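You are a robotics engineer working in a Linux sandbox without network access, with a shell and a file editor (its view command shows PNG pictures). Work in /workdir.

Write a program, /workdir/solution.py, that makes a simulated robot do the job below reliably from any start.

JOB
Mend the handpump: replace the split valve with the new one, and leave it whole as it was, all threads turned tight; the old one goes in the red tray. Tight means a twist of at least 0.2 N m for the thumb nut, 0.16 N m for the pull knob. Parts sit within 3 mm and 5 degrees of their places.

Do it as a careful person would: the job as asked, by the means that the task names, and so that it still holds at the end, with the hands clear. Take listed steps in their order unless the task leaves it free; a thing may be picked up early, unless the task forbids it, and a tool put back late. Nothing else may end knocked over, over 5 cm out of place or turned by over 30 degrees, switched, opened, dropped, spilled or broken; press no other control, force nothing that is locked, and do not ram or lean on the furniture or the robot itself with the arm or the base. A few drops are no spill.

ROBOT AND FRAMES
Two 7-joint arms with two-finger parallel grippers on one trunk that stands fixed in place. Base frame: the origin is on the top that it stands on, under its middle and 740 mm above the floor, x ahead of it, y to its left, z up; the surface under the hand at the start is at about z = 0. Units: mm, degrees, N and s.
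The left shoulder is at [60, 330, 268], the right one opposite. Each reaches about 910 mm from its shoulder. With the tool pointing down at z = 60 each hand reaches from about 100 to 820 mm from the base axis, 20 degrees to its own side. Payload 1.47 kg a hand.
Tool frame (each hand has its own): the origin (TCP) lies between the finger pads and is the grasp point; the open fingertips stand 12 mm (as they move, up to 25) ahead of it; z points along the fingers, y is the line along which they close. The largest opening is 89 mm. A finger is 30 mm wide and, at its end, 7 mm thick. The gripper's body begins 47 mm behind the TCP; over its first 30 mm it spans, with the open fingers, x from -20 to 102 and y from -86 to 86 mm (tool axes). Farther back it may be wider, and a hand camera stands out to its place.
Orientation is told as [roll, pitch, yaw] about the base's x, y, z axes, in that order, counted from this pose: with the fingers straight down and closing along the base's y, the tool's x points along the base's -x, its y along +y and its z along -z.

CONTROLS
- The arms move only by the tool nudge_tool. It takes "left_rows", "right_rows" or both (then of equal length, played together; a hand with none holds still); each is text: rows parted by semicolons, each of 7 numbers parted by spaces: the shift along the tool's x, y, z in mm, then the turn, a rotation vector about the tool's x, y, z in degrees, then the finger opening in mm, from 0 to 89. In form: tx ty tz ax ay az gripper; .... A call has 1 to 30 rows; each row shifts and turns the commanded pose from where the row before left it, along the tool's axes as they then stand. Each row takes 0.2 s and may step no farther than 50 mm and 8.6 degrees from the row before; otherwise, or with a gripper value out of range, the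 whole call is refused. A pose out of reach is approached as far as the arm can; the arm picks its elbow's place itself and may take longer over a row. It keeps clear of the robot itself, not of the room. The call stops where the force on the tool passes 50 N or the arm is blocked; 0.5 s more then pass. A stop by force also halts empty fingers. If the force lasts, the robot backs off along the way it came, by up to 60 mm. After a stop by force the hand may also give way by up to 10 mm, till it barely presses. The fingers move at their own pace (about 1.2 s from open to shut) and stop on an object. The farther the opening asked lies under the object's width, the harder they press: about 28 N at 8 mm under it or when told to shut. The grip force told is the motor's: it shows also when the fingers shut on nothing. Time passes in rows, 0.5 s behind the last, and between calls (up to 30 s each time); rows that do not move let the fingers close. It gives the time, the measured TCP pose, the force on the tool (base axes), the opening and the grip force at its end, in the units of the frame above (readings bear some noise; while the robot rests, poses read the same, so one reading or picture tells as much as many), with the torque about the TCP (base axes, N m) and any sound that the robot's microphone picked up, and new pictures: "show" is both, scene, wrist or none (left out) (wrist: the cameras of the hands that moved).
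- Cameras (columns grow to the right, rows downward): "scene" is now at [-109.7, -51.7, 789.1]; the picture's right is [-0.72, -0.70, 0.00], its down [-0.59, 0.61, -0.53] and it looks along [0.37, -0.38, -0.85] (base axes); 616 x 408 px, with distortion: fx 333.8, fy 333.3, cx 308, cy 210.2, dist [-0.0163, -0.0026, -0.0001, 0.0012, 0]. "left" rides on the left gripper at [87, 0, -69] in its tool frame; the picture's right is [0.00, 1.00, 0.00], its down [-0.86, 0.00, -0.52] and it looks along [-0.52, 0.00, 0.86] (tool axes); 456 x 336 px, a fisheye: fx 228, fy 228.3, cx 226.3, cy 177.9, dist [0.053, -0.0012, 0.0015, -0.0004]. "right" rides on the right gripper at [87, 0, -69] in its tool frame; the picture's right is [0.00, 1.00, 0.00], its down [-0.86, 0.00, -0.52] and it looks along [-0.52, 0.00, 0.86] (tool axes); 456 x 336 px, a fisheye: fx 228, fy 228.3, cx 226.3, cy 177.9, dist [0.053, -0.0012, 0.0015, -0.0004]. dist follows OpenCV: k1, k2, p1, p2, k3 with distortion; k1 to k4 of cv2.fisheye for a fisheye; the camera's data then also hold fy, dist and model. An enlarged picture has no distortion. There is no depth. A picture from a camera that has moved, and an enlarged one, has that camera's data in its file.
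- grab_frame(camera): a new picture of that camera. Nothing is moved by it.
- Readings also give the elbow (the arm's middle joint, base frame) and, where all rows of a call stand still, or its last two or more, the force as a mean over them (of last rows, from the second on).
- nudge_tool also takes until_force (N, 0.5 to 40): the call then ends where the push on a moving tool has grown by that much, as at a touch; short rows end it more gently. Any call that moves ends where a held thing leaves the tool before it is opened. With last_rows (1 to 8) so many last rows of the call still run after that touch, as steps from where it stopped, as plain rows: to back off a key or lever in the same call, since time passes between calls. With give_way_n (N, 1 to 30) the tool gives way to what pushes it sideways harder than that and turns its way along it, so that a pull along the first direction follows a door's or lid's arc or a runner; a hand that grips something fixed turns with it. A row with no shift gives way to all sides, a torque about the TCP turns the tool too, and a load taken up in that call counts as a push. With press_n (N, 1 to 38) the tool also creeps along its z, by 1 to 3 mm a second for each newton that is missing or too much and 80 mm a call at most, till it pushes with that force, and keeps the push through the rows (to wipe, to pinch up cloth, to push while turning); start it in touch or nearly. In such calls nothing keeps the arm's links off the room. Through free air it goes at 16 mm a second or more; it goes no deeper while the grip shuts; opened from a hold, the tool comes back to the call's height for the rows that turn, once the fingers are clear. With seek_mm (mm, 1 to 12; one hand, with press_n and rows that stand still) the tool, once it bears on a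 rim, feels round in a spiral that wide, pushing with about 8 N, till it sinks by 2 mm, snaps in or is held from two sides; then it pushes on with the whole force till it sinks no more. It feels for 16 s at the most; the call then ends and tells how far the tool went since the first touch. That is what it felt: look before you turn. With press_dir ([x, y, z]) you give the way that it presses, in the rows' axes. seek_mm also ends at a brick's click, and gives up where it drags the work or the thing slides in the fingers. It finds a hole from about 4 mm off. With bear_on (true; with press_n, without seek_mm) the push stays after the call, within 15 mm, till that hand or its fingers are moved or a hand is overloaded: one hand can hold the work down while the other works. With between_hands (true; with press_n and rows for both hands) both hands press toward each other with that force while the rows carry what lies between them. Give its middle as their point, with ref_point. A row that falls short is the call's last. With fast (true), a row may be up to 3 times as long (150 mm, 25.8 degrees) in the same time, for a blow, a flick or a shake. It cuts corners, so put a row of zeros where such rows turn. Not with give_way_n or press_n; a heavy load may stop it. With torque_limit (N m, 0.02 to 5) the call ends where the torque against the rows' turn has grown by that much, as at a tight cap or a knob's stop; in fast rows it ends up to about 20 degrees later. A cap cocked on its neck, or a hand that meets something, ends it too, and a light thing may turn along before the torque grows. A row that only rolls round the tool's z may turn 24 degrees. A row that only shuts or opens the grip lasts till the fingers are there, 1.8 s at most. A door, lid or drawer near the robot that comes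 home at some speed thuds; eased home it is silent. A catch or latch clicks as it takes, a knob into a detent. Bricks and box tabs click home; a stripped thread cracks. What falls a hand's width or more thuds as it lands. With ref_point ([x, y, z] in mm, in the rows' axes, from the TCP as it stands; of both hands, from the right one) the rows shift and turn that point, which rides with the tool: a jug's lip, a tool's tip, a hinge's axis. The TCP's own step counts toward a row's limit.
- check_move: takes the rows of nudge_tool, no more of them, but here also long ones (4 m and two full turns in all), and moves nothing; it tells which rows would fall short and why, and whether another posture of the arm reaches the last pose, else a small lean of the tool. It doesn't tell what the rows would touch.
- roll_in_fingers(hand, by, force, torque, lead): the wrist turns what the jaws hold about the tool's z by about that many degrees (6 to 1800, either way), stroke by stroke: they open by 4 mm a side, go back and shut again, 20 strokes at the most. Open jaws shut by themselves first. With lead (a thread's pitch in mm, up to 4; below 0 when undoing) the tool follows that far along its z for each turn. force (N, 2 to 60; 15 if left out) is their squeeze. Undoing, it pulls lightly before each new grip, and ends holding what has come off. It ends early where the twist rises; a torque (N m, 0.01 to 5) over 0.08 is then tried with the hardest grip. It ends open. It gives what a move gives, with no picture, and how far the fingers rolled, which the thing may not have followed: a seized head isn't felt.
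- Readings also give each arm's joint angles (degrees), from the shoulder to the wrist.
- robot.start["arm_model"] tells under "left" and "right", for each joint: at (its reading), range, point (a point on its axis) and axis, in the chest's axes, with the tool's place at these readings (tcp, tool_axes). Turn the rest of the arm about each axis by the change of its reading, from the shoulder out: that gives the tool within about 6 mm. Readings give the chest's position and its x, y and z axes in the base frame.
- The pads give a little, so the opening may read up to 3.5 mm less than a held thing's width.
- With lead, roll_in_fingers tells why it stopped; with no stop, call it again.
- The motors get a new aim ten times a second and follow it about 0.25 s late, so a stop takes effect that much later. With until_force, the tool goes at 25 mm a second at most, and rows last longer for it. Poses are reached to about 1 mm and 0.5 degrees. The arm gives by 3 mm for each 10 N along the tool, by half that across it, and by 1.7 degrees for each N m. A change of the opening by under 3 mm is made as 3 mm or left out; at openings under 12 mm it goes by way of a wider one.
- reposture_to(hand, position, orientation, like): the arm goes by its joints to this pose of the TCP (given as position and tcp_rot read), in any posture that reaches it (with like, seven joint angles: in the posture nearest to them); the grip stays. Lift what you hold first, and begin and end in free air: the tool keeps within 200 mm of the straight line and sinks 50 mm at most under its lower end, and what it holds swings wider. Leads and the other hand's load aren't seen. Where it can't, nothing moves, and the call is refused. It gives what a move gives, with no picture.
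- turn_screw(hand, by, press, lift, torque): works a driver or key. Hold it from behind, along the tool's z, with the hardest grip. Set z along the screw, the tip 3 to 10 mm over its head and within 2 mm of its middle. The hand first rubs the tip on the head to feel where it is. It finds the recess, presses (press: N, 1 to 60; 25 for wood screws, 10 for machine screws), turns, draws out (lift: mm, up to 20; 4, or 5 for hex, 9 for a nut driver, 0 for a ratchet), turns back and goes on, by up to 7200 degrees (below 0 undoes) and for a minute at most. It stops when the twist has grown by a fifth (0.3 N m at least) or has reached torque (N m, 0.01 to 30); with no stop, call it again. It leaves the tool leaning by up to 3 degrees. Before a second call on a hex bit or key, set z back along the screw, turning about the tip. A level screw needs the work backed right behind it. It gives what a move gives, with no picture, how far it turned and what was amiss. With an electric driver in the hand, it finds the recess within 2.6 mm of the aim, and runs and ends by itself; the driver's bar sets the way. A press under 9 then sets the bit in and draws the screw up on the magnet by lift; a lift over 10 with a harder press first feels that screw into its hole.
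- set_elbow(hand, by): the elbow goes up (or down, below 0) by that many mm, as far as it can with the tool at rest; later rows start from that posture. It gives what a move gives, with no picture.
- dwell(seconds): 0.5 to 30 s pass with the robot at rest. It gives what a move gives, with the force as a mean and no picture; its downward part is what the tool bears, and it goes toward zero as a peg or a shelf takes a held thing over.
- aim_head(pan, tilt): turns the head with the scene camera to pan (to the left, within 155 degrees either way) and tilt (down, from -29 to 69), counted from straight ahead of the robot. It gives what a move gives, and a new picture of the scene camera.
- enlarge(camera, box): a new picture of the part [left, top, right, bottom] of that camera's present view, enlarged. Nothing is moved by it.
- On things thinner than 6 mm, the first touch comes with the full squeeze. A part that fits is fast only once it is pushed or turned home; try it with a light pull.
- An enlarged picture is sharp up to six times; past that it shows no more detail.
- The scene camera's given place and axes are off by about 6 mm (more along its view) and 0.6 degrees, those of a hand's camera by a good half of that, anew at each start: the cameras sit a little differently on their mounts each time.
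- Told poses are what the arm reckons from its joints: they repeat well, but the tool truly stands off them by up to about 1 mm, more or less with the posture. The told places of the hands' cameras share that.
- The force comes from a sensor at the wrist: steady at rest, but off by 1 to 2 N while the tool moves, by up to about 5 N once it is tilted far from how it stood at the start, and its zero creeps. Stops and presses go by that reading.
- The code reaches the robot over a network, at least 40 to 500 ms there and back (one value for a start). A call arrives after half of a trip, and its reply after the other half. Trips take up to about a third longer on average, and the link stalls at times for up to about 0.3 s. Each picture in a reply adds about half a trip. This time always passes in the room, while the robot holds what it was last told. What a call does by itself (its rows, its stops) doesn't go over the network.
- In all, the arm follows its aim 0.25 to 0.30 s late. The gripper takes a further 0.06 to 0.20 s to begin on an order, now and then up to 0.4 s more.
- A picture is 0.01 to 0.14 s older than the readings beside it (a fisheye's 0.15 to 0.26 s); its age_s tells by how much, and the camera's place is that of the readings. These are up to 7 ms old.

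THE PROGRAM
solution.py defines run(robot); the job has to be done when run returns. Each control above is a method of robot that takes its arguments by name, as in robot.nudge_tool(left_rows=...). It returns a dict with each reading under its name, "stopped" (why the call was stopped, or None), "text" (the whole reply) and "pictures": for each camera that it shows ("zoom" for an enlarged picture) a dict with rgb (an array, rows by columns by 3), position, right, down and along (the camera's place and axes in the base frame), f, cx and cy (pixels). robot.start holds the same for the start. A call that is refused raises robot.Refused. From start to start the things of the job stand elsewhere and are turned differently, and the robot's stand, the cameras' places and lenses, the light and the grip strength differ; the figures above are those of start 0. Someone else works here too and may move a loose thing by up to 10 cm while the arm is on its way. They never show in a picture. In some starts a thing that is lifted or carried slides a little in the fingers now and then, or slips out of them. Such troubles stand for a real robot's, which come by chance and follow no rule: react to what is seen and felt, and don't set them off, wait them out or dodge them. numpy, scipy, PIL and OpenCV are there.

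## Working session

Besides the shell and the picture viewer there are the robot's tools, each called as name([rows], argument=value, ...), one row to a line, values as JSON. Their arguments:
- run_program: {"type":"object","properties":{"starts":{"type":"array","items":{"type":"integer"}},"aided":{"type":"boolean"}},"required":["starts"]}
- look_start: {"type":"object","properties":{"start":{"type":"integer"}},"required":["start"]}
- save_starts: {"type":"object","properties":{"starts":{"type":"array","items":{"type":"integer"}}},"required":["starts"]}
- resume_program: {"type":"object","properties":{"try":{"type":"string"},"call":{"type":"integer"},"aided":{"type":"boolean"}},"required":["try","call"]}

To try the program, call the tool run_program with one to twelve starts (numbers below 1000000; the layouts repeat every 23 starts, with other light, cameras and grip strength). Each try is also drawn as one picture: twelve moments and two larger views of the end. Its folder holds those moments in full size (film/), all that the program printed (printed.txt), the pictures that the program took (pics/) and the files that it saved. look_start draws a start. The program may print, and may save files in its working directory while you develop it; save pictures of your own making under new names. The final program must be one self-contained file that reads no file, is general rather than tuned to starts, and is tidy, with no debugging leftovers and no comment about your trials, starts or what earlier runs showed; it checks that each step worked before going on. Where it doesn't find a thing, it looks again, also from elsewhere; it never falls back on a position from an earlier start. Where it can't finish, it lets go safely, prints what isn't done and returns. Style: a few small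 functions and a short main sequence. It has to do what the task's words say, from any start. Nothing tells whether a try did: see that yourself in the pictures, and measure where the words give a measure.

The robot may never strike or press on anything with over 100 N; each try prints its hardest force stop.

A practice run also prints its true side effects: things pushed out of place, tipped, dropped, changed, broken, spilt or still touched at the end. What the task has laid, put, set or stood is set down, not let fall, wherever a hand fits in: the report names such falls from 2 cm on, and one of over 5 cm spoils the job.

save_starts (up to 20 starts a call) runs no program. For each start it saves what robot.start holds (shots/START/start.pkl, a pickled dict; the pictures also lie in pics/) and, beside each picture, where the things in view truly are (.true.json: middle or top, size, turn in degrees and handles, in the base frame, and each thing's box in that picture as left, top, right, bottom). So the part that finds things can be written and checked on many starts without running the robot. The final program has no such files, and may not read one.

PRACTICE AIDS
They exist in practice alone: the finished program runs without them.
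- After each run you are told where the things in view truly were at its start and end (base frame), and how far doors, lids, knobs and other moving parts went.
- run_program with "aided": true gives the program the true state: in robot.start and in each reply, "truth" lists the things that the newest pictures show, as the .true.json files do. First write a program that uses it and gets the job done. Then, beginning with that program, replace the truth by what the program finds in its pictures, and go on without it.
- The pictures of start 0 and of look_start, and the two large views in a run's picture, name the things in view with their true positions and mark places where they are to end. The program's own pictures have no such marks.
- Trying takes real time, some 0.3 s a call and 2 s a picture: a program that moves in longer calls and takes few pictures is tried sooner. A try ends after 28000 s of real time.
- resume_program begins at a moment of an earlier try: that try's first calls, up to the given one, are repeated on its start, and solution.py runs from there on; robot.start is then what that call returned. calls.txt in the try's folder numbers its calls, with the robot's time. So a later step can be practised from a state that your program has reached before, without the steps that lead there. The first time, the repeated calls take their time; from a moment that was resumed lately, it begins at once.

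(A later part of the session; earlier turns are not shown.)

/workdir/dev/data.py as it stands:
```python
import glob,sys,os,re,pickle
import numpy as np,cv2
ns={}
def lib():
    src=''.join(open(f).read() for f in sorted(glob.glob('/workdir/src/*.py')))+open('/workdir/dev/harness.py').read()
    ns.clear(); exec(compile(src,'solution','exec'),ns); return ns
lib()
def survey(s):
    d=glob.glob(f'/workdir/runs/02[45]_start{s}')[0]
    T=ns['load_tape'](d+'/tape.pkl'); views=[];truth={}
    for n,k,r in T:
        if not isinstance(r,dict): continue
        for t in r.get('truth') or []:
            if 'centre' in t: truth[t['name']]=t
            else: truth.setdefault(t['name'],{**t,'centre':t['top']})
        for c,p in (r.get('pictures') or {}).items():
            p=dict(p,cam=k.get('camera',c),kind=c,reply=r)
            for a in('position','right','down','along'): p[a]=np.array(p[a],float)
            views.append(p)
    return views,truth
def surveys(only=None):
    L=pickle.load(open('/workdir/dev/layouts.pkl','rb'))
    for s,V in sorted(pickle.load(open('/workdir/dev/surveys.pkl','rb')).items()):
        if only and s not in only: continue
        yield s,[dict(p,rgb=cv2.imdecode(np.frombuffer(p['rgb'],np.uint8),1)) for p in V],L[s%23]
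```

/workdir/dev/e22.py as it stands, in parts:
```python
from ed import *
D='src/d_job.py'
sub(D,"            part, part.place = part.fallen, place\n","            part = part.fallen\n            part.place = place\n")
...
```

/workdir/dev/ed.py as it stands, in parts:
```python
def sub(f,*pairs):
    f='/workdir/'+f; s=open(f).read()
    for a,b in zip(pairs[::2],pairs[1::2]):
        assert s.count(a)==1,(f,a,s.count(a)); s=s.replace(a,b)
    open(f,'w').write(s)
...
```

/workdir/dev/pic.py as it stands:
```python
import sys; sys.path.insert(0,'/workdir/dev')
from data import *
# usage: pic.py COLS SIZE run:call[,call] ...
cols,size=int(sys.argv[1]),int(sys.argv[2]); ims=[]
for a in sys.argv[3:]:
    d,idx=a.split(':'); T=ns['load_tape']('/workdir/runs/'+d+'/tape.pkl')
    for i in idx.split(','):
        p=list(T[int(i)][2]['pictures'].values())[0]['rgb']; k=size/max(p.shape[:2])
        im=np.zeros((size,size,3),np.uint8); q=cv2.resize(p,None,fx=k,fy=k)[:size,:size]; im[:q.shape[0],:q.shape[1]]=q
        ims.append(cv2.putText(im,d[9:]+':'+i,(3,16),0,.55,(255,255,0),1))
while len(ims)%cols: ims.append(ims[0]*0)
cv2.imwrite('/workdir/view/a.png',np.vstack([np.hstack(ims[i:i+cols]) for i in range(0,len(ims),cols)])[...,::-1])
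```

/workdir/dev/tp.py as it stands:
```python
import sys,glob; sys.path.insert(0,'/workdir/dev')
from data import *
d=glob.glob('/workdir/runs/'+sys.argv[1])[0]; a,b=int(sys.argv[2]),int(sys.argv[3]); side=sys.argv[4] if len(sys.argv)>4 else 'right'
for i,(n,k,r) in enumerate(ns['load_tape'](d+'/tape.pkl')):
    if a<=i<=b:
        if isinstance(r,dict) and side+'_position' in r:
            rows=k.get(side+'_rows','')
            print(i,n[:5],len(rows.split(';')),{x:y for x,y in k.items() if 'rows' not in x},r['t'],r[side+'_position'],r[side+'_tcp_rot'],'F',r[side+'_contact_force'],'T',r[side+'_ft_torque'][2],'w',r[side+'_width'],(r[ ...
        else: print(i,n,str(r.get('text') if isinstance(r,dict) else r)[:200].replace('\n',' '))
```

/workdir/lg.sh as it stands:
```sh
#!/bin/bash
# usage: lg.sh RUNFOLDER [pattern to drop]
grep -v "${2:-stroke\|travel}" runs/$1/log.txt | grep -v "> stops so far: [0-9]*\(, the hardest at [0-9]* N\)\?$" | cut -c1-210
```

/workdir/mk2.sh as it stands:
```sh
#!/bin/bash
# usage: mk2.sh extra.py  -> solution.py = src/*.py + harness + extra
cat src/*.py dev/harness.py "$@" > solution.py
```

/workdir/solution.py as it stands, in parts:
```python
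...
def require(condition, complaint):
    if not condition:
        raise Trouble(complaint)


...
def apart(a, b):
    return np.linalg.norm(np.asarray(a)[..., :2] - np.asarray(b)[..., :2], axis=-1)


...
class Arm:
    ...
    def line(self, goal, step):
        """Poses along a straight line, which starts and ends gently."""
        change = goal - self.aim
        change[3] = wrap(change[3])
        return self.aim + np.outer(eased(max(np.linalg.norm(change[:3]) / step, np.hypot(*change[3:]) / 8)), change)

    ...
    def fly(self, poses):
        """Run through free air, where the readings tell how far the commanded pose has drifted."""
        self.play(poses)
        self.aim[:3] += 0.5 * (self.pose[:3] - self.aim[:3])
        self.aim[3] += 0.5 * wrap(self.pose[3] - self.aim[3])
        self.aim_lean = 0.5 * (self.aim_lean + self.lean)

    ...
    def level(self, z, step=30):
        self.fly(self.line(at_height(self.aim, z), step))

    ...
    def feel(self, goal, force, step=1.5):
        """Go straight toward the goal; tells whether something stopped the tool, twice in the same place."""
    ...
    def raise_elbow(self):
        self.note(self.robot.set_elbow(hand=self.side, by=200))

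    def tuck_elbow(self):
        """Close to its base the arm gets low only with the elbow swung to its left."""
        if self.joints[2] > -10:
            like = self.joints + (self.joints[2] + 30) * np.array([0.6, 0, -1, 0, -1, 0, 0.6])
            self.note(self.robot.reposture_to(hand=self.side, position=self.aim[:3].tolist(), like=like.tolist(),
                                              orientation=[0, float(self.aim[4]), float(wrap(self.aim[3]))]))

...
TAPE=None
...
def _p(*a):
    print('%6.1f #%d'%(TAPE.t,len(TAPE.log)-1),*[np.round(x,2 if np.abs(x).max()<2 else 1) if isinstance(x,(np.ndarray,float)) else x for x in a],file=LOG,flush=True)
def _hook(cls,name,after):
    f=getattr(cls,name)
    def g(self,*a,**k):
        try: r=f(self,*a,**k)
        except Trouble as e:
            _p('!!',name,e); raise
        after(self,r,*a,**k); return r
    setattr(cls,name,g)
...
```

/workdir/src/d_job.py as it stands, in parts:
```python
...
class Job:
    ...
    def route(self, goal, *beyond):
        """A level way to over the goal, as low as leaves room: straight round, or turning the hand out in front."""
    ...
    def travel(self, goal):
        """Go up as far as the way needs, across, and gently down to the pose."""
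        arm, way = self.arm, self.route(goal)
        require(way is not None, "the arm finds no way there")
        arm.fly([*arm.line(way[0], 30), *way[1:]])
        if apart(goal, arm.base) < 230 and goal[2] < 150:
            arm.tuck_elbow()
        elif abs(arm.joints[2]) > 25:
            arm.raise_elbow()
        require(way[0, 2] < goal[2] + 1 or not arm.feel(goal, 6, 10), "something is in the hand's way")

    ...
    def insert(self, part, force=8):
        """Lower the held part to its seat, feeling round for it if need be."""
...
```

```bash
cd /workdir; ls runs | tail -14; cat dev/log.py; ./lg.sh 047_start99 'stroke' | sed -n 1,140p | cut -c1-190
```

```text
045_start91
046_start71
047_start100
047_start101
047_start102
047_start103
047_start92
047_start93
047_start94
047_start95
047_start96
047_start97
047_start98
047_start99
# ---- development logging
REPLAY=None
_run=run
TAPE=None
def _truth(name):
    key={'first':'thumb nut','secon':'thumb nut','head':'pull knob','barre':'pump barrel','split':'split valve','new v':'new valve','upsid':'thumb nut'}[name[:5]]
    return [t for t in getattr(TAPE,'last_truth',[]) if t['name']==key]
def _p(*a):
    print('%6.1f #%d'%(TAPE.t,len(TAPE.log)-1),*[np.round(x,2 if np.abs(x).max()<2 else 1) if isinstance(x,(np.ndarray,float)) else x for x in a],file=LOG,flush=True)
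def _hook(cls,name,after):
    f=getattr(cls,name)
    def g(self,*a,**k):
        try: r=f(self,*a,**k)
        except Trouble as e:
            _p('!!',name,e); raise
        after(self,r,*a,**k); return r
    setattr(cls,name,g)
_fr=find_rings
LAST={}
def find_rings(view,guess,rings,reach,cell,taken=()):
    r=_fr(view,guess,rings,reach,cell,taken); LAST['r']=r
    if reach>8 and reach!=18 and len(rings)!=4: _p('   rings',len(rings),reach,r[0],r[0]-guess[:2],round(float(r[1]),2))
    return r
def _loc(s,r,part,*a):
    if not r: return _p('not seen',part.name,a[0])
    ts=[t for t in _truth(part.name) if 'centre' in t]
    if ts:
        t=min(ts,key=lambda t:apart(t['centre'],part.place)); _p('locate',part.name,part.place,'err',part.place[:2]-t['centre'][:2],'yaw',round(wrap(part.yaw)),t['yaw'],'tilt',t['tilt'])
    else: _p('locate',part.name,part.place)
_hook(Job,'sights',_loc)
_hook(Job,'measure_pump',lambda s,r:_p('pump',s.arm.side,s.pump.place,float(s.pump.yaw),'mount',s.arm.mount,[(p.grips,p.tilt) for p in(*s.nuts,s.head,s.barrel,s.new_valve)]))
_hook(Job,'measure_pump',lambda s,r:s.robot.aim_head(pan=float(bearing(s.pump.place[:2]+(110,0))),tilt=62))
_hook(Job,'trust_feel',lambda s,r:_p('felt',s.pump.place,float(s.pump.yaw),s.arm.bias))
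_hook(Job,'rest',lambda s,r,a:_p('rest',a.side,a.pose))
_hook(Job,'locate',lambda s,r,t,*a:_p('patch',t.name,t.place,t.yaw,[(x['centre'],x['yaw'],x.get('tilt')) for x in getattr(TAPE,'last_truth',[]) if x['name']==('red tray' if t is s.tray else 'pump barrel' if 'barrel' in t.name else 'thumb nut') and 'centre' in x]))
_hook(Job,'stand_up',lambda s,r,p:_p('stood up',p))
_hook(Job,'fetch',lambda s,r,p,q:_p('fetched',p.name,q))
_hook(Job,'recover',lambda s,r,p:_p('recovered',p.name,p.place))
_hook(Bench,'find_brass',lambda s,r,*a:_p('brass at',r))
_hook(Arm,'tuck_elbow',lambda s,r:_p(' tuck',np.round(s.joints)))
_hook(Job,'pick_up',lambda s,r,p:_p('took',p.name,s.arm.pose,'w',s.arm.width,'shift',float(s.held_shift),'F',s.arm.force))
_lg=Job.let_go
def _let(s,z):
    _p('let go',s.held.name,s.arm.pose,'dz',float(s.arm.pose[2]-z-s.held.hold),'w',s.arm.width,'F',s.arm.force,'phi',round(s.arm.wrist_angle(s.arm.pose)),'J',np.round(s.arm.joints[1:4])); _lg(s,z)
Job.let_go=_let
_hook(Job,'stroke',lambda s,r,n,sense,*a,**k:_p('  stroke',sense,float(n.place[2]),'yaw',round(wrap(s.arm.pose[3]-s.pump.yaw-n.grips[0])),'F',s.arm.force,'T',float(s.arm.twist),'w',s.arm.width,'STOP' if r else ''))
_hook(Job,'gauge',lambda s,r,n:_p(' gauge',n.name,round(float(n.place[2]-NUT_HOME),2),float(n.home)))
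_hook(Job,'thread_head',lambda s,r,n:_p(' thread_head',r,s.arm.pose[:2]-n.seat[:2]))
_hook(Job,'wind',lambda s,r,*a:_p(' wind',a,r,float(s.arm.twist),float(s.arm.pose[3])))
_hook(Job,'travel',lambda s,r,g,*a:_p(' travel',g,'J',np.round(s.arm.joints)))
_hook(Arm,'feel',lambda s,r,g,f,*a:_p('  feel',float(g[2]),f,r,float(s.pose[2]),'F',s.force) if r or f<6 else 0)
_hook(Arm,'bears',lambda s,r:_p('  bears',float(r)))
_hook(Arm,'seek',lambda s,r:_p(' SEEK',s.pose))
_note=Arm.note
def _n(s,r):
    x=[l for l in r.get('text','').split('\n') if l and not l.startswith(('t:','left_','right_','chest','head pan','left joints','right joints','stops so far','hardest press')) and 'the torque grew' not in l and 'the force on the tool changed' not in l and not l.endswith('can: row 1')]
    if x and TAPE and len(TAPE.log)>1: _p('   >',' / '.join(x)[:260])
    return _note(s,r)
Arm.note=_n
def run(robot):
    global TAPE,LOG
    LOG=open('log.txt','w'); TAPE=Tape(robot,REPLAY); T=time.time()
    _run(TAPE); print('sim',round(TAPE.t),'real',round(time.time()-T),'calls',len(TAPE.log))
  48.8 #25 rest left [397.5 206.6 429.3 160.    0. ]
  65.6 #30  travel [ 180.3 -205.5  270.   126.     0. ] J [ -8. -78.  27. 153.  27. 102.  58.]
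  71.8 #35  travel [ 180.3 -205.5  270.   226.     0. ] J [ 27. -67.  11. 155.  10.  92. -15.]
  77.9 #40  travel [ 180.3 -205.5  270.   326.     0. ] J [ 61. -66.  -9. 155.  -8.  91. -89.]
  77.9 #63 pump right [ 177.2 -205.5    0. ] 314.9 mount [2.8 0.7 5.2 0.  0.  0.1] [([180], 0), ([0], 0), ([-90], 0), ([-33, -147, 33, 147], 0), ([-33, -147], -3)]
 104.5 #68  travel [ 373.3 -514.2  105.   149.6    0. ] J [ -1. -10. -30. 149.  -8.  40.   6.]
 104.5 #70    rings 3 12 [ 367.6 -512.5] [-5.8  1.7] 0.75
 104.5 #70 locate new valve [ 367.6 -512.5    0. ]
 122.2 #78  travel [ 213.9 -242.3  203.5  494.9    0. ] J [ 12. -68.  13. 166.  13.  82.  60.]
 135.4 #86   feel 183.5 3 True 187.9 F [-0.4 -0.2  0.5]
 140.7 #89  gauge first thumb nut -0.0 187.9
 275.9 #139   feel 191.1 5 True 185.6 F [-0.9 -0.5 -0.2]
 296.2 #147   feel 191.9 5 True 186.3 F [-0.5 -0.1  0. ]
 303.8 #150   feel 192.2 5 False 192.1 F [ 0.1  0.2 -0.7]
 305.9 #151 took first thumb nut [ 213.7 -241.8  206.9  174.6    0. ] w 25.3 shift 0.65 F [ 0.2  0.2 -0.9]
 320.7 #155  travel [ 420. -260.   46.  180.    0.] J [ 18.   2.  -7. 150.   1.  28.  10.]
 325.8 #157   feel 19.0 4 True 31.2 F [-0.2  0.2  0.4]
 325.8 #157 let go first thumb nut [ 421.2 -258.8   31.2 -180.     0. ] dz 0.2 w 25.3 F [-0.2  0.2  0.4] phi -11 J [  5.  -7. 150.]
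 349.6 #166  travel [ 140.5 -168.6  203.5  314.9    0. ] J [ 64. -66.  -1. 166.  -0.  80. -71.]
 360.3 #172   feel 183.5 3 True 187.9 F [0.  0.1 0.4]
 365.4 #175  gauge second thumb nut -0.0 187.9
 519.3 #232   feel 192.4 5 False 192.8 F [ 0.1  0.  -0.6]
 521.4 #233 took second thumb nut [ 140.5 -169.1  207.8   -5.1    0. ] w 24.3 shift -0.5 F [-0.1 -0.3 -0.7]
 541.9 #238  travel [ 492. -212.   46.  210.    0.] J [ 36.  15. -20. 133.  10.  33. -22.]
 546.9 #240   feel 19.0 4 True 32.4 F [-0.1 -0.3  0.5]
 546.9 #240 let go second thumb nut [ 492.4 -211.    32.4 -149.8    0. ] dz 1.4 w 23.6 F [-0.1 -0.3  0.5] phi 15 J [ 17. -19. 133.]
 554.0 #244 felt [ 176.6 -205.3    0. ] -45.1 [-0.53  0.12  0.  ]
 571.7 #251  travel [ 176.6 -205.3  238.  -135.1    0. ] J [ 47. -68.   0. 161.   0.  87.   2.]
 582.7 #258   bears -0.61
 592.3 #261   bears 8.5
 592.3 #261 took head [ 176.7 -205.7  350.5 -134.9    0. ] w 39.5 shift 0.06 F [ 0.3 -0.2 -8.5]
 612.6 #266  travel [ 540.   -92.   180.  -135.1    0. ] J [ 40.  15. -15. 106.   5.  59. -22.]
 617.9 #268   feel 153.0 4 True 167.8 F [ 0.3  0.  -7.4]
 617.9 #268 let go head [ 540.5  -92.6  167.8 -135.3    0. ] dz 2.8 w 39.5 F [ 0.3  0.  -7.4] phi 18 J [ 16. -15. 107.]
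 635.7 #277  tuck [ 76. -66. -14. 145. -12. 100. -34.]
 644.2 #278  travel [ 176.6 -205.3  134.   -78.1    0. ] J [ 68. -73. -24. 177. -24.  75. -35.]
 654.6 #284 took barrel [ 176.  -205.1  119.1  -78.     0. ] w 52.1 shift -0.13 F [ 0.3  0.  -2.5]
 677.4 #290  travel [ 588. -284.   91.  180.    0.] J [ 34.  25. -31. 112.  17.  48.  -7.]
 682.7 #292   feel 64.0 4 True 76.4 F [ 0.1 -0.2 -2.2]
 682.7 #292 let go barrel [ 588.4 -284.5   76.4 -179.8    0. ] dz 0.4 w 52.1 F [ 0.1 -0.2 -2.2] phi -5 J [ 26. -30. 113.]
 703.1 #301  tuck [ 82. -63. -15. 142. -15. 103. -29.]
 713.7 #302  travel [ 176.6 -205.3   89.6  -78.1   -3. ] J [ 72. -64. -32. 181. -34.  66. -29.]
 725.1 #309 took split valve [ 177.  -205.5   74.8  -78.3   -3. ] w 15.6 shift 0.22 F [ 0.3 -0.3 -0.6]
 733.7 #313  travel [ 297.6 -371.2  260.   170.2    0. ] J [  8. -50. -13. 150. -10.  80.  11.]
 733.7 #315 patch tray [ 294.1 -369.3    0. ] 40 []
 746.9 #319  travel [ 294.1 -369.3   54.6  180.    -3. ] J [  9. -25. -23. 172. -18.  36.   3.]
 752.1 #321   feel 27.6 4 True 39.6 F [ 0.2 -0.5  0. ]
 752.1 #321 let go split valve [ 294.6 -369.2   39.6 -180.    -3. ] dz 4.6 w 15.6 F [ 0.2 -0.5  0. ] phi 9 J [-20. -24. 172.]
 759.6 #326  travel [ 294.1 -369.3  260.   170.5    0. ] J [  7. -52. -12. 151.  -9.  80.  10.]
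 759.6 #328 patch tray [ 294.  -369.6    0. ] 40 []
 780.1 #335  travel [ 367.6 -512.5  105.   149.3    0. ] J [  1. -11. -32. 150.  -9.  40.   7.]
 780.1 #337    rings 3 12 [ 367.1 -512.5] [-0.44 -0.02] 0.77
 780.1 #337 locate new valve [ 367.1 -512.5    0. ]
 789.7 #343  travel [ 367.1 -512.5   65.6  114.    -3. ] J [ -2.  -2. -30. 149.   1.  35.  34.]
 801.1 #350 took new valve [ 366.7 -512.7   50.9  113.9   -3. ] w 15.6 shift -0.04 F [ 0.3 -0.4 -0.6]
 809.6 #353  tuck [ 60. -65.  -9. 152.  -6.  93.  68.]
 818.6 #354  travel [ 176.6 -205.3   79.6 -192.2   -3. ] J [ 76. -70. -50. 181. -47.  70.  88.]
 827.0 #358   feel 54.6 8 True 59.5 F [0.2 0.1 0.1]
 827.0 #358 let go new valve [ 177.1 -205.1   59.5  167.8   -3. ] dz 0.5 w 15.6 F [0.2 0.1 0.1] phi -59 J [-76. -66. 181.]
 836.8 #362  tuck [138. -97. -32. 150. -37. 125.  18.]
 843.1 #363  travel [ 176.6 -205.3  129.6  -78.1   -3. ] J [ 111. -100.  -54.  171.  -55.  109.    2.]
 843.1 #365    rings 3 12 [ 177.  -206.5] [ 0.35 -1.17] 0.77
 843.1 #365 locate new valve [ 177.  -206.5   24. ]
 867.7 #373  travel [ 588.5 -284.5  146.   184.9    0. ] J [ 140.  -24. -130.  109.  -23.   57.   16.]
 867.7 #375    rings 2 12 [ 589.4 -284.1] [0.83 0.36] 0.86
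 867.7 #375 locate barrel [ 589.4 -284.1    0. ]
 876.5 #381  travel [ 589.4 -284.1  106.   180.1    0. ] J [ 148.  -26. -139.  111.  -22.   51.   20.]
 888.2 #388 took barrel [ 589.2 -284.5   90.7 -180.     0. ] w 52.1 shift -0.16 F [ 0.2 -0.1 -2.5]
 895.6 #390  tuck [ 152.   74. -158.  132.   25.  118. -111.]
 906.5 #391  travel [ 176.7 -205.5  124.  -438.2    0. ] J [ 168.  106. -125.  174.   57.  109. -109.]
 936.9 #404  travel [ 264. -524.   91.  150.    0.] J [ 106.   28. -146.  164.   24.   42.  -30.]
 942.7 #406   feel 64.0 4 True 75.9 F [-0.1 -0.1 -2.2]
 942.7 #406 let go barrel [ 265.  -523.5   75.9  149.8    0. ] dz -0.1 w 52.1 F [-0.1 -0.1 -2.2] phi 13 J [  24. -143.  165.]
 953.7 #413  travel [ 265.1 -523.6  146.   136.7    0. ] J [ 124.   33. -167.  160.    9.   52.   -8.]
 953.7 #415    rings 2 12 [ 265.2 -523.3] [0.03 0.26] 0.86
 953.7 #415 locate barrel [ 265.2 -523.3    0. ]
 963.0 #421  travel [ 265.2 -523.3  106.   509.9    0. ] J [ 117.   28. -158.  164.   14.   44.  -24.]
 971.4 #425 took barrel [ 264.8 -523.3   91.4  150.1    0. ] w 52.1 shift -0.38 F [ 0.   0.  -2.1]
 978.1 #427  tuck [ 154.   89. -149.  152.   34.  113. -113.]
 984.8 #428  travel [ 176.7 -205.7  124.  -437.9    0. ] J [ 168.  104. -125.  174.   56.  108. -109.]
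1003.2 #438 !! travel the arm was stopped: out of reach
1017.3 #443  travel [ 588. -284.   91.  180.    0.] J [ 48.  30. -48. 112.  29.  51. -15.]
1022.7 #445   feel 64.0 4 True 76.8 F [-0.1 -0.2 -2.1]
1022.7 #445 let go barrel [ 588.5 -282.9   76.8 -179.7    0. ] dz 0.8 w 52.1 F [-0.1 -0.2 -2.1] phi -5 J [ 32. -46. 112.]
1032.4 #452  travel [ 588.9 -282.9  146.   185.1    0. ] J [ 43.  21. -42. 110.  17.  55. -12.]
1032.4 #454    rings 2 12 [ 589.1 -282.4] [0.22 0.49] 0.87
1032.4 #454 locate barrel [ 589.1 -282.4    0. ]
1041.2 #460  travel [ 589.1 -282.4  106.   180.1    0. ] J [ 28.  22. -25. 112.  12.  48.  -3.]
1052.9 #467 took barrel [ 589.1 -283.2   91.8  179.9    0. ] w 52.1 shift -0.09 F [ 0.  -0.2 -2.4]
1061.8 #470  tuck [ 77. -61. -12. 135. -11. 106. -34.]
1072.7 #471  travel [ 176.7 -205.4  124.   -78.3    0. ] J [ 67. -72. -26. 179. -25.  73. -35.]
1083.4 #477   feel 99.0 8 True 104.3 F [-0.4 -0.3 -1.8]
1083.4 #477 let go barrel [ 177.  -205.3  104.3  -78.3    0. ] dz 0.3 w 52.1 F [-0.4 -0.3 -1.8] phi 55 J [-72. -35. 181.]
1105.5 #487  travel [540.5 -92.6 235.  206.3   0. ] J [ 38.  13. -13. 100.   3.  67.  -2.]
1105.5 #489    rings 3 12 [542.5 -91.1] [2.1 1.6] 0.43
1105.5 #489 locate head [542.5 -91.1   0. ]
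1113.9 #494  travel [542.5 -91.1 195.  224.5   0. ] J [ 36.  15. -10. 104.   3.  61. -20.]
1125.0 #501   bears -0.79
1128.6 #503   bears 8.0
1128.6 #503 took head [ 542.9  -91.5  184.7 -135.7    0. ] w 39.1 shift 0.48 F [-0.1 -0.2 -8. ]
1141.3 #506  travel [ 176.6 -205.3  345.  -495.3    0. ] J [ 43. -61.   2. 141.   2. 100.  -1.]
1144.0 #508   bears 7.7
1152.5 #517   bears 7.8
1161.1 #526   bears 8.0
1174.6 #536   feel 310.0 3 True 321.1 F [-0.2 -0.1 -7.7]
1174.6 #536  thread_head False [-1.5 -3.7]
1178.5 #538   bears 7.8
1187.1 #547   bears 7.7
1197.9 #554   feel 310.0 3 False 311.1 F [-0.3  0.1 -8. ]
1199.4 #555   bears 7.8
1205.5 #556   feel 275.0 3 False 275.1 F [-0.1 -0.4 -7.8]
1207.1 #557   bears 7.7
1207.1 #557  thread_head True [-1.95 -1.36]
1213.2 #559   feel 249.5 4 True 255.3 F [-0.2 -0.5 -7.9]
1228.4 #566  wind (0.24, 60) True 0.29 -142.8
1229.5 #567 let go head [ 176.6 -205.2  208.  -135.7    0. ] dz 0.0 w 39.1 F [0.  0.  0.4] phi -3 J [-69.   3. 166.]
1253.5 #576  travel [ 492.8 -210.7  101.   195.4    0. ] J [ 25.   7. -10. 132.   2.  41.  -1.]
1253.5 #578    rings 2 12 [ 492.6 -210.6] [-0.21  0.14] 0.71
1253.5 #578    rings 2 12 [ 493.  -210.6] [0.17 0.1 ] 0.53
1253.5 #578 locate second thumb nut [ 492.6 -210.6    0. ]
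1261.9 #583  travel [ 492.6 -210.6   61.   170.2    0. ] J [ 29.  12. -14. 133.   5.  35.  21.]
1274.1 #590 took second thumb nut [ 492.4 -209.9   46.4  170.2    0. ] w 23.6 shift 0.36 F [-0.3  0.1  0. ]
1288.9 #594  travel [ 139.7 -168.3  205.5  -45.1    0. ] J [ 71. -66.  -6. 166.  -5.  80. -66.]
1297.3 #598   feel 180.5 4 True 185.3 F [-0.4 -0.1  0.6]
1297.3 #598 let go second thumb nut [ 140.1 -168.5  185.3  -45.4    0. ] dz -0.2 w 23.6 F [-0.4 -0.1  0.6] phi 71 J [-66.  -6. 169.]
1311.8 #607   feel 183.5 3 True 195.3 F [-0.6  0.2  0.9]
1317.0 #610  gauge second thumb nut 7.4 187.9
1445.3 #658   feel 183.5 3 True 189.5 F [-0.3 -0.5  0.9]
1450.5 #661  gauge second thumb nut 1.6 187.9
1486.6 #677   feel 183.5 3 True 188.4 F [-0.2 -0.4  0.7]
1491.8 #680  gauge second thumb nut 0.5 187.9
1514.3 #687  travel [ 420.6 -258.8  101.   191.2    0. ] J [ 29.  -8. -18. 148.  -4.  39.   3.]
1514.3 #689    rings 2 12 [ 420.9 -258.6] [0.38 0.19] 0.68
1514.3 #689    rings 2 12 [ 421.4 -258.6] [0.84 0.21] 0.5
1514.3 #689 locate first thumb nut [ 420.9 -258.6    0. ]
1523.4 #694  travel [ 420.9 -258.6   61.   140.3    0. ] J [ 24.  -1. -13. 150.  -0.  31.  51.]
1531.5 #698 took first thumb nut [ 420.3 -258.5   46.6  140.7    0. ] w 25.3 shift -0.18 F [-0.1 -0.2 -0.1]
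1540.6 #701  travel [ 213.2 -242.   205.5  135.3    0. ] J [ 28. -67.   2. 166.   1.  81.  73.]
1550.9 #707   feel 180.5 4 True 185.7 F [ 0.1 -0.4  1.1]
1550.9 #707 let go first thumb nut [ 213.3 -241.8  185.7  135.4    0. ] dz 0.2 w 25.3 F [ 0.1 -0.4  1.1] phi -75 J [-68.   1. 170.]
```

```bash
cd /workdir; cat dev/mkx6.sh; echo; cat dev/x6.py | head -60; echo; cat dev/harness.py; sed -n 360,372p runs/047_start99/calls.txt | cut -c1-200
```

```text
#!/bin/bash
# usage: mkx6.sh RUNFOLDER CALL STEPS : replay an earlier try (with its practice drops), then do so many more steps
cat > dev/x6.py <<P
REPLAY=('/workdir/runs/$1/tape.pkl',$2); MORE=[$3]
import re
DROPAT=[int(x)-2 for x in re.findall(r'#(\d+) DROPPED',open('/workdir/runs/$1/log.txt').read()) if int(x)<=$2]
_fly=Arm.fly
def _dfly(s,poses):
    if len(TAPE.log) in DROPAT:
        g=s.grip
        for _ in range(3): s.note(s.robot.nudge_tool())
        s.sync(); s.grip=g; _p('DROPPED'); raise Trouble('let fall on purpose')
    return _fly(s,poses)
Arm.fly=_dfly
_man=Job.manage
def _m(s,name,*a):
    if len(TAPE.log)>$2 and MORE[0]<=0 and name!='clear the hand': return False
    r=_man(s,name,*a)
    if len(TAPE.log)>$2: MORE[0]-=1
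    return r
Job.manage=_m
P
./mk2.sh dev/log.py dev/x6.py

REPLAY=('/workdir/runs/043_start13/tape.pkl',148); MORE=[1]
import re
DROPAT=[int(x)-2 for x in re.findall(r'#(\d+) DROPPED',open('/workdir/runs/043_start13/log.txt').read()) if int(x)<=148]
_fly=Arm.fly
def _dfly(s,poses):
    if len(TAPE.log) in DROPAT:
        g=s.grip
        for _ in range(3): s.note(s.robot.nudge_tool())
        s.sync(); s.grip=g; _p('DROPPED'); raise Trouble('let fall on purpose')
    return _fly(s,poses)
Arm.fly=_dfly
_man=Job.manage
def _m(s,name,*a):
    if len(TAPE.log)>148 and MORE[0]<=0 and name!='clear the hand': return False
    r=_man(s,name,*a)
    if len(TAPE.log)>148: MORE[0]-=1
    return r
Job.manage=_m



# ==== development harness ====
import pickle, time, os
class Tape:
    """records every call; can replay the first N calls of an earlier tape"""
    def __init__(s, robot, replay=None):
        s._r=robot; s.log=[]; s.old=[]; s.last_truth=[]; s.t=0
        s.Refused=getattr(robot,'Refused',Exception)
        if replay:
            path,n=replay
            s.old=load_tape(path); s.old=s.old if n is None else s.old[:n+1]
            s.start=s.old[0][2]
        else: s.start=dict(robot.start)
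        s.f=open('tape.pkl','wb') if robot is not None else None
        s._keep('start',{},s.start)
    def _keep(s,name,k,r):
        s.log.append(name)
        if isinstance(r,dict):
            s.t=r.get('t',s.t)
            if r.get('truth') is not None: s.last_truth=r['truth']
        if s.f:
            if isinstance(r,dict) and r.get('pictures'):
                r=dict(r); r['pictures']={c:{**p,'rgb':cv2.imencode('.png',p['rgb'])[1].tobytes()} for c,p in r['pictures'].items()}
            pickle.dump((name,k,r),s.f); s.f.flush()
    def __getattr__(s,name):
        def call(**k):
            i=len(s.log)
            if i<len(s.old):
                n,k0,r=s.old[i]
                if n!=name: raise SystemError(f'replay differs at call {i}: {n} vs {name}')
            else:
                if s._r is None: raise EOFError('tape ended')
                try: r=getattr(s._r,name)(**k)
                except s._r.Refused as e: r='refused:'+str(e)
            s._keep(name,k,r)
            if isinstance(r,str): raise s.Refused(r)
            return r
        return call
def load_tape(path):
    out=[]
    with open(path,'rb') as f:
        while True:
            try: n,k,r=pickle.load(f)
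            except EOFError: return out
            if isinstance(r,dict) and r.get('pictures'):
                for p in r['pictures'].values(): p['rgb']=cv2.imdecode(np.frombuffer(p['rgb'],np.uint8),1)
            out.append((n,k,r))
360 830.5 s nudge_tool
361 830.9 s check_move
362 836.8 s nudge_tool
363 843.1 s nudge_tool
364 843.5 s grab_frame
365 844.1 s enlarge
366 846.1 s nudge_tool
367 848.4 s nudge_tool
368 850.5 s nudge_tool
369 850.9 s check_move
370 851.3 s check_move
371 857.5 s nudge_tool
372 859.4 s set_elbow
```

```bash
cd /workdir; rm -rf dev/src_047; cp -r src dev/src_047
python3 - <<'P'
import sys; sys.path.insert(0,'dev')
from ed import *
sub('src/d_job.py',
'''        require(way is not None, "the arm finds no way there")
        arm.fly(''','''        require(way is not None, "the arm finds no way there")
        if abs(arm.joints[2]) > 25 and way[0, 2] > arm.aim[2]:
            arm.level(way[0, 2])
            arm.raise_elbow()
        arm.fly(''')
P
./dev/mkx6.sh 047_start99 360 2
cat >> solution.py <<'P'

_newtravel=Job.travel
def _oldtravel(self, goal):
    if len(TAPE.log)>360: return _newtravel(self,goal)
    arm, way = self.arm, self.route(goal)
    require(way is not None, "the arm finds no way there")
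    arm.fly([*arm.line(way[0], 30), *way[1:]])
    if apart(goal, arm.base) < 230 and goal[2] < 150:
        arm.tuck_elbow()
    elif abs(arm.joints[2]) > 25:
        arm.raise_elbow()
    require(way[0, 2] < goal[2] + 1 or not arm.feel(goal, 6, 10), "something is in the hand's way")
Job.travel=_oldtravel
_hook(Arm,'raise_elbow',lambda s,r:_p(' raised',np.round(s.joints),s.pose))
P
python3 dev/tp.py 047_start99 357 363
```

```text
357 nudge 19 {'until_force': 8} 825.2 [177.2, -205.2, 59.6] [-0.1, -3.2, 167.8] F [0.3, -0.5, 0.2] T -0.02 w 15.6 stopped in row 17 (right hand): the force on the tool changed by as mu
358 nudge 6 {'until_force': 8} 827.0 [177.1, -205.1, 59.5] [0.0, -2.8, 167.8] F [0.2, 0.1, 0.1] T -0.01 w 15.6 stopped in row 5 (right hand): the force on the tool changed by as muc
359 nudge 2 {} 828.8 [176.8, -206.0, 59.5] [-0.2, -3.2, 167.8] F [-0.1, -0.3, -0.1] T 0.0 w 25.6 
360 nudge 4 {} 830.5 [176.4, -205.6, 86.1] [-0.2, -3.2, 167.8] F [0.3, 0.0, 0.1] T -0.01 w 25.6 
361 check_move every row is in reach
362 nudge 25 {} 836.8 [177.1, -205.0, 259.2] [-0.1, -2.9, -77.9] F [0.3, -0.2, 0.1] T -0.01 w 25.6 
363 nudge 15 {'until_force': 6} 843.1 [176.8, -205.6, 129.8] [-0.1, -3.2, -78.1] F [0.3, -0.1, 0.4] T -0.01 w 25.6 
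```

resume_program(try="047_start99", call=360, aided=true)

```text
start 99: the program ran to its end; ended at 939 s after 48 calls; force stops 0; side effects: none; picture: runs/048_start99/film.png
truly, at the start (base frame, mm): new valve middle [367.0, -513.0, 10.0], turned -99.0 degrees; pump barrel middle [177.0, -205.0, 62.0], turned -45.0 degrees; spout head middle [161.0, -220.0, 111.0], turned -45.0 degrees; red gasket middle [177.0, -205.0, 136.0], turned -45.0 degrees; guide plate middle [177.0, -205.0, 151.0], turned -45.0 degrees; thumb nut middle [140.0, -168.0, 155.0], turned -45.0 degrees; thumb nut middle [214.0, -242.0, 155.0], turned -45.0 degrees; pull knob middle [177.0, -205.0, 197.0], turned -45.0 degrees; red tray top [295.0, -370.0, 4.0], turned -139.0 degrees; red tray middle [295.0, -370.0, 12.0], turned -139.0 degrees; leaflet middle [219.0, 40.0, 133.0], turned -43.0 degrees
truly, at the end (base frame, mm): new valve middle [177.0, -206.0, 34.0], turned -45.0 degrees; pump barrel middle [177.0, -205.0, 62.0], turned -45.0 degrees; pump plunger middle [545.0, -89.0, 72.0], turned -46.0 degrees; spout head middle [530.0, -104.0, 23.0], turned -46.0 degrees; red gasket middle [546.0, -89.0, 48.0], turned -46.0 degrees; guide plate middle [545.0, -89.0, 62.0], turned -46.0 degrees; thumb nut middle [493.0, -211.0, 8.0], turned -128.0 degrees; thumb nut middle [421.0, -259.0, 8.0], turned 6.0 degrees; pull knob middle [544.0, -91.0, 154.0], turned -46.0 degrees; split valve middle [295.0, -369.0, 14.0], turned -147.0 degrees; red tray top [295.0, -370.0, 4.0], turned -139.0 degrees; leaflet middle [219.0, 40.0, 133.0], turned -43.0 degrees; red tray middle [295.0, -370.0, 12.0], turned -139.0 degrees
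Not done: put back the head; run down the second nut; run down the first nut; make the first nut snug; tighten the second nut; tighten the first nut; try the second nut again
sim 939 real 88 calls 409
```

```bash
cd /workdir; ./lg.sh 048_start99 'stroke' | awk -F'#' '$2+0>=358' | cut -c1-190
```

```text
 827.0 #358   feel 54.6 8 True 59.5 F [0.2 0.1 0.1]
 827.0 #358 let go new valve [ 177.1 -205.1   59.5  167.8   -3. ] dz 0.5 w 15.6 F [0.2 0.1 0.1] phi -59 J [-76. -66. 181.]
 837.1 #363  raised [ 59. -66. -10. 156.  -6.  90.  67.] [ 177.2 -205.3  259.1  167.7   -3. ]
 841.5 #364  tuck [ 98. -75. -25. 154. -26. 101. -15.]
 847.9 #365  travel [ 176.6 -205.3  129.6  -78.1   -3. ] J [ 89. -79. -41. 175. -42.  86. -17.]
 847.9 #367    rings 3 12 [ 176.9 -206.5] [ 0.3  -1.14] 0.77
 847.9 #367 locate new valve [ 176.9 -206.5   24. ] err [-0.06 -0.48] yaw -46 -45.0 tilt 0
 860.5 #374  raised [ 67. -61.  -8. 142.  -9. 100. -40.] [ 177.3 -205.1  329.6  -78.    -3. ]
 866.6 #376  raised [ 36.  12. -35.  87.   7.  82.  -5.] [ 588.9 -283.5  329.9 -174.9    0. ]
 874.9 #377  travel [ 588.5 -284.5  146.   184.9    0. ] J [ 36.  20. -34. 110.  13.  55.  -9.]
 874.9 #379    rings 2 12 [ 589.3 -284.1] [0.8  0.41] 0.87
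 874.9 #379 locate barrel [ 589.3 -284.1    0. ] err [-0.67  0.91] yaw -147 -147.0 tilt 0
 881.4 #384  raised [ 13.  17.  -9. 110.   3.  54.   3.] [ 590.  -283.2  147.3 -179.9    0. ]
 884.1 #385  travel [ 589.3 -284.1  106.   180.1    0. ] J [ 13.  20.  -8. 112.   4.  48.   2.]
 895.8 #392 took barrel [ 588.9 -283.8   91.2 -179.9    0. ] w 52.1 shift 0.17 F [ 0.   0.  -2.3]
 904.8 #395  tuck [ 68. -60.  -9. 134.  -8. 104. -41.]
 915.8 #396  travel [ 176.6 -205.2  124.  -438.1    0. ] J [ 60. -70. -18. 179. -18.  70. -42.]
 928.7 #403   feel 99.0 8 True 103.9 F [ 0.   0.1 -2.2]
 928.7 #403 let go barrel [ 176.9 -205.   103.9  -77.9    0. ] dz -0.1 w 52.1 F [ 0.   0.1 -2.2] phi 55 J [-72. -36. 181.]
```

```bash
cd /workdir; for s in 100 94 101; do echo == $s; ./lg.sh 047_start$s 'stroke' | grep -n -i "valve\|SEEK\|felt\|pump r\|pump l" | cut -c1-200; done; cat runs/047_start100/printed.txt
```

```text
== 100
5:  67.1 #59 pump right [ 248.4 -275.6    0. ] 314.9 mount [-0.28 -1.45 -1.7  -0.17  0.22  0.1 ] [([180], 0), ([180], 0), ([-90], 0), ([-147, 147, -33], 0), ([-147, 147, -33], 0)]
8:  83.6 #66 locate new valve [ 244.3 -522.3    0. ]
28: 474.7 #240 felt [ 248.1 -275.3    0. ] -45.0 [-0.36  0.31  0.  ]
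44: 609.7 #306 took split valve [ 248.5 -275.6   74.3  168.1    0. ] w 16.1 shift 0.52 F [-0.1 -0.1 -0.7]
49: 630.7 #318 let go split valve [ 376.8 -438.8   38.8  159.9    0. ] dz 3.8 w 15.6 F [-0.5  0.   0.8] phi -1 J [ -2. -23. 156.]
54: 653.0 #334 locate new valve [ 243.8 -521.7    0. ]
56: 669.3 #346 took new valve [ 243.9 -521.1   49.8   58.8    0. ] w 15.6 shift -0.55 F [-0.3  0.5 -1.1]
60: 690.1 #354 let go new valve [ 247.5 -275.    61.8  167.8    0. ] dz 2.8 w 15.6 F [0.2 0.  1.1] phi -29 J [-47. -34. 181.]
64: 699.2 #361 locate new valve [ 247.3 -274.9   24. ]
117:1126.4 #609  SEEK [ 284.6 -312.1  184.6  135.3    0. ]
== 94
5:  73.9 #60 pump right [179.9  29.    0. ] 270.1 mount [ 0.4  3.6 -0.2 -0.4  0.2  0.1] [([0], 0), ([0], 0), ([-90, 90], 0), ([-33, 33, -147], 0), ([-33, 33, -147], 0)]
8:  94.7 #68 locate new valve [229.2 -87.1   0. ]
25: 500.1 #239 felt [180.3  29.4   0. ] -90.2 [0.4 0.4 0. ]
39: 626.1 #295 took split valve [ 180.2   29.2   74.8 -123.     0. ] w 15.6 shift 0.22 F [ 0.7  0.6 -1.6]
45: 651.5 #308 let go split valve [ 109.  -169.9   39.   -79.9  -15. ] dz 4.0 w 15.6 F [ 0.6  0.3 -0.1] phi 27 J [-29. -28. 176.]
50: 677.5 #324 locate new valve [229.4 -86.8   0. ]
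52: 697.6 #336 took new valve [229.  -86.3  50.2 122.2   0. ] w 15.6 shift -0.34 F [ 0.6  0.6 -1.4]
56: 726.2 #347  SEEK [181.1  26.9  58.5 -57.1   0. ]
57: 726.2 #347 let go new valve [181.1  26.9  58.5 -57.1   0. ] dz -0.5 w 15.6 F [ 0.7 -1.4  5.7] phi 52 J [  1. -19. 148.]
60: 737.9 #354 locate new valve [179.8  28.3  24. ]
== 101
5:  63.5 #61 pump right [ 177.2 -202.8    0. ] 314.7 mount [ 1.2  1.9 -2.7  0.2 -0.1 -0. ] [([180], 0), ([0], 0), ([-90], 0), ([-33, -147, 33, 147], 0), ([-33, -147], -3)]
8:  80.6 #68 locate new valve [ 267.7 -522.7    0. ]
25: 462.7 #234 felt [ 177.1 -204.2    0. ] -44.6 [-0.03 -1.36  0.  ]
41: 608.9 #299 took split valve [ 176.7 -203.6   75.5  -77.7   -3. ] w 15.5 shift 0.37 F [-0.1  0.3 -0.8]
47: 632.0 #312 let go split valve [ 286.  -333.9   40.1 -179.9   -3. ] dz 5.1 w 15.5 F [-0.4  0.2  0.6] phi 1 J [-26. -37. 174.]
52: 656.1 #329 locate new valve [ 267.8 -524.     0. ]
54: 670.7 #341 took new valve [ 267.6 -524.3   50.9  146.    -3. ] w 15.5 shift 0.14 F [ 0.   0.  -0.5]
58: 693.8 #349 let go new valve [ 176.9 -203.6   59.6  -77.5   -3. ] dz 0.6 w 15.5 F [-0.3  0.7  0.4] phi 55 J [-69. -59. 181.]
62: 702.9 #356 locate new valve [ 177.1 -205.3   24. ]
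109: 949.0 #508  SEEK [ 139.9 -168.1  184.2  -44.9    0. ]
The pump is mended.
sim 1444 real 1415 calls 768
```

```bash
cd /workdir; python3 dev/tp.py 047_start100 346 361; ./lg.sh 047_start100 'stroke' | sed -n 50,75p;  grep -h "let go new valve" runs/0[34]*/log.txt | grep -o "dz [-0-9.]*" | sort -k2 -n | uniq -c | tr '\n' ' '
```

```text
346 nudge 6 {} 669.3 [243.9, -521.1, 49.8] [0.3, 0.1, 58.8] F [-0.3, 0.5, -1.1] T -0.01 w 15.6 
347 check_move every row is in reach
348 nudge 24 {} 674.8 [246.9, -275.0, 219.3] [-0.1, 0.1, 168.0] F [0.1, -0.1, -0.8] T 0.0 w 15.6 
349 repos 1 {'hand': 'right', 'position': [247.20804460086447, -275.0989145914805, 219.15], 'like': [35.62, -61.5, -30.0, 162.3, -29.8, 79.1, 47.12], 'orientation': [0, 0.0, 167.90719911124677]} 676.0 [247.3, -275.4, 219.7] [-0.1, 0.1, 167.8] F [-0.1, -0.1, -0.6] T 0.01 w 15.6 
350 nudge 17 {'until_force': 6} 682.5 [247.1, -275.4, 78.5] [-0.1, 0.1, 167.8] F [0.2, 0.0, -0.6] T 0.0 w 15.6 
351 nudge 1 {} 683.3 [247.2, -275.3, 78.7] [-0.1, 0.1, 167.8] F [0.1, 0.0, -0.3] T 0.0 w 15.6 
352 nudge 19 {'until_force': 8} 687.0 [247.4, -274.5, 62.1] [0.0, 0.0, 167.8] F [-0.1, 0.0, 0.3] T 0.01 w 15.6 stopped in row 15 (right hand): the force on the tool changed by as mu
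353 nudge 8 {'until_force': 8} 688.6 [247.7, -275.2, 61.9] [0.0, 0.0, 167.8] F [0.2, -0.2, 0.9] T 0.0 w 15.6 stopped in row 5 (right hand): the force on the tool changed by as muc
354 nudge 8 {'until_force': 8} 690.1 [247.5, -275.0, 61.8] [0.0, 0.0, 167.8] F [0.2, 0.0, 1.1] T 0.01 w 15.6 stopped in row 5 (right hand): the force on the tool changed by as muc
355 nudge 2 {} 691.5 [247.4, -275.0, 61.8] [0.0, 0.0, 167.8] F [0.2, -0.3, 0.1] T 0.01 w 25.5 
356 nudge 4 {} 693.0 [247.1, -275.2, 86.4] [-0.1, 0.0, 167.8] F [0.0, -0.2, 0.0] T 0.0 w 25.5 
357 check_move every row is in reach
358 nudge 8 {} 695.3 [248.0, -275.1, 208.8] [0.0, 0.0, 167.8] F [0.0, -0.2, 0.0] T 0.0 w 25.5 
359 nudge 10 {'until_force': 6} 699.2 [247.4, -275.3, 128.9] [0.1, -0.1, 168.3] F [0.1, 0.0, 0.1] T 0.01 w 25.5 
360 grab_frame taken
361 enlarge 3.92 times; it has an f, cx and cy of its own
 636.4 #323  travel [ 376.8 -439.6  260.   160.9    0. ] J [  0. -29. -16. 138.  -8.  70.   8.]
 636.4 #325 patch tray [ 376.7 -439.6    0. ] 40 []
 653.0 #332  travel [ 244.3 -522.3  105.   133.8    0. ] J [-17. -34. -33. 166. -25.  47.  18.]
 653.0 #334    rings 3 12 [ 243.8 -521.7] [-0.5   0.58] 0.78
 653.0 #334 locate new valve [ 243.8 -521.7    0. ]
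 660.0 #339  travel [ 243.8 -521.7   65.    59.     0. ] J [-31. -23. -19. 169. -13.  33.  84.]
 669.3 #346 took new valve [ 243.9 -521.1   49.8   58.8    0. ] w 15.6 shift -0.55 F [-0.3  0.5 -1.1]
 676.0 #349  tuck [ 41. -65. -18. 162. -16.  82.  47.]
 682.5 #350  travel [ 247.5 -275.2   79.  -192.2    0. ] J [ 34. -52. -28. 180. -29.  51.  47.]
 690.1 #354   feel 54.0 8 True 61.8 F [0.2 0.  1.1]
 690.1 #354 let go new valve [ 247.5 -275.    61.8  167.8    0. ] dz 2.8 w 15.6 F [0.2 0.  1.1] phi -29 J [-47. -34. 181.]
 695.3 #358  tuck [ 44. -66. -21. 163. -19.  81.  50.]
 699.2 #359  travel [ 248.1 -275.3  129.  -192.     0. ] J [ 40. -62. -27. 174. -26.  67.  49.]
 699.2 #361    rings 3 12 [ 247.3 -274.9] [-0.71  0.45] 0.76
 699.2 #361 locate new valve [ 247.3 -274.9   24. ]
 713.2 #369  travel [ 371.4 -596.6  146.   139.4    0. ] J [ 20. -10. -59. 136. -11.  49.   9.]
 713.2 #371    rings 2 12 [ 372.  -596.2] [0.61 0.37] 0.87
 713.2 #371 locate barrel [ 372.  -596.2    0. ]
 719.6 #377  travel [ 372.  -596.2  106.   149.5    0. ] J [ 23.  -0. -64. 139.  -0.  41. -10.]
 729.3 #384 took barrel [ 371.4 -595.9   90.7  149.5    0. ] w 52.0 shift -0.38 F [ 0.1 -0.2 -2.4]
 735.9 #387  tuck [ 45. -64. -18. 154. -16.  89.  49.]
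 742.3 #388  travel [ 247.7 -275.2  124.  -192.     0. ] J [ 39. -61. -27. 175. -26.  65.  49.]
 751.4 #394   feel 99.0 8 True 103.7 F [-0.1 -0.1 -2.4]
 751.4 #394 let go barrel [ 248.3 -275.2  103.7  168.3    0. ] dz -0.3 w 52.0 F [-0.1 -0.1 -2.4] phi -28 J [-58. -29. 178.]
 768.5 #404  travel [ 503.8 -295.4  235.   184.5    0. ] J [ 57.  -7. -51. 121.  -6.  64.   5.]
 768.5 #406    rings 3 12 [ 504.5 -294.7] [0.71 0.74] 0.48
      1 dz -0.8       1 dz -0.7       2 dz -0.6       3 dz -0.5       2 dz -0.4       4 dz -0.3       9 dz -0.2       3 dz -0.1       5 dz 0.0       5 dz 0.1       5 dz 0.2       3 dz 0.3       3 dz 0.4       4 dz 0.5       4 dz 0.6       1 dz 1.4       1 dz 2.3       2 dz 2.7       1 dz 2.8       1 dz 3.3       1 dz 3.4       1 dz 3.5 
```

```bash
cd /workdir; python3 dev/pic.py 3 500 047_start100:334,047_start100:361,047_start94:354
```

```text
Traceback (most recent call last):
  File "/workdir/dev/pic.py", line 6, in <module>
    d,idx=a.split(':'); T=ns['load_tape']('/workdir/runs/'+d+'/tape.pkl')
    ^^^^^
ValueError: too many values to unpack (expected 2)
```

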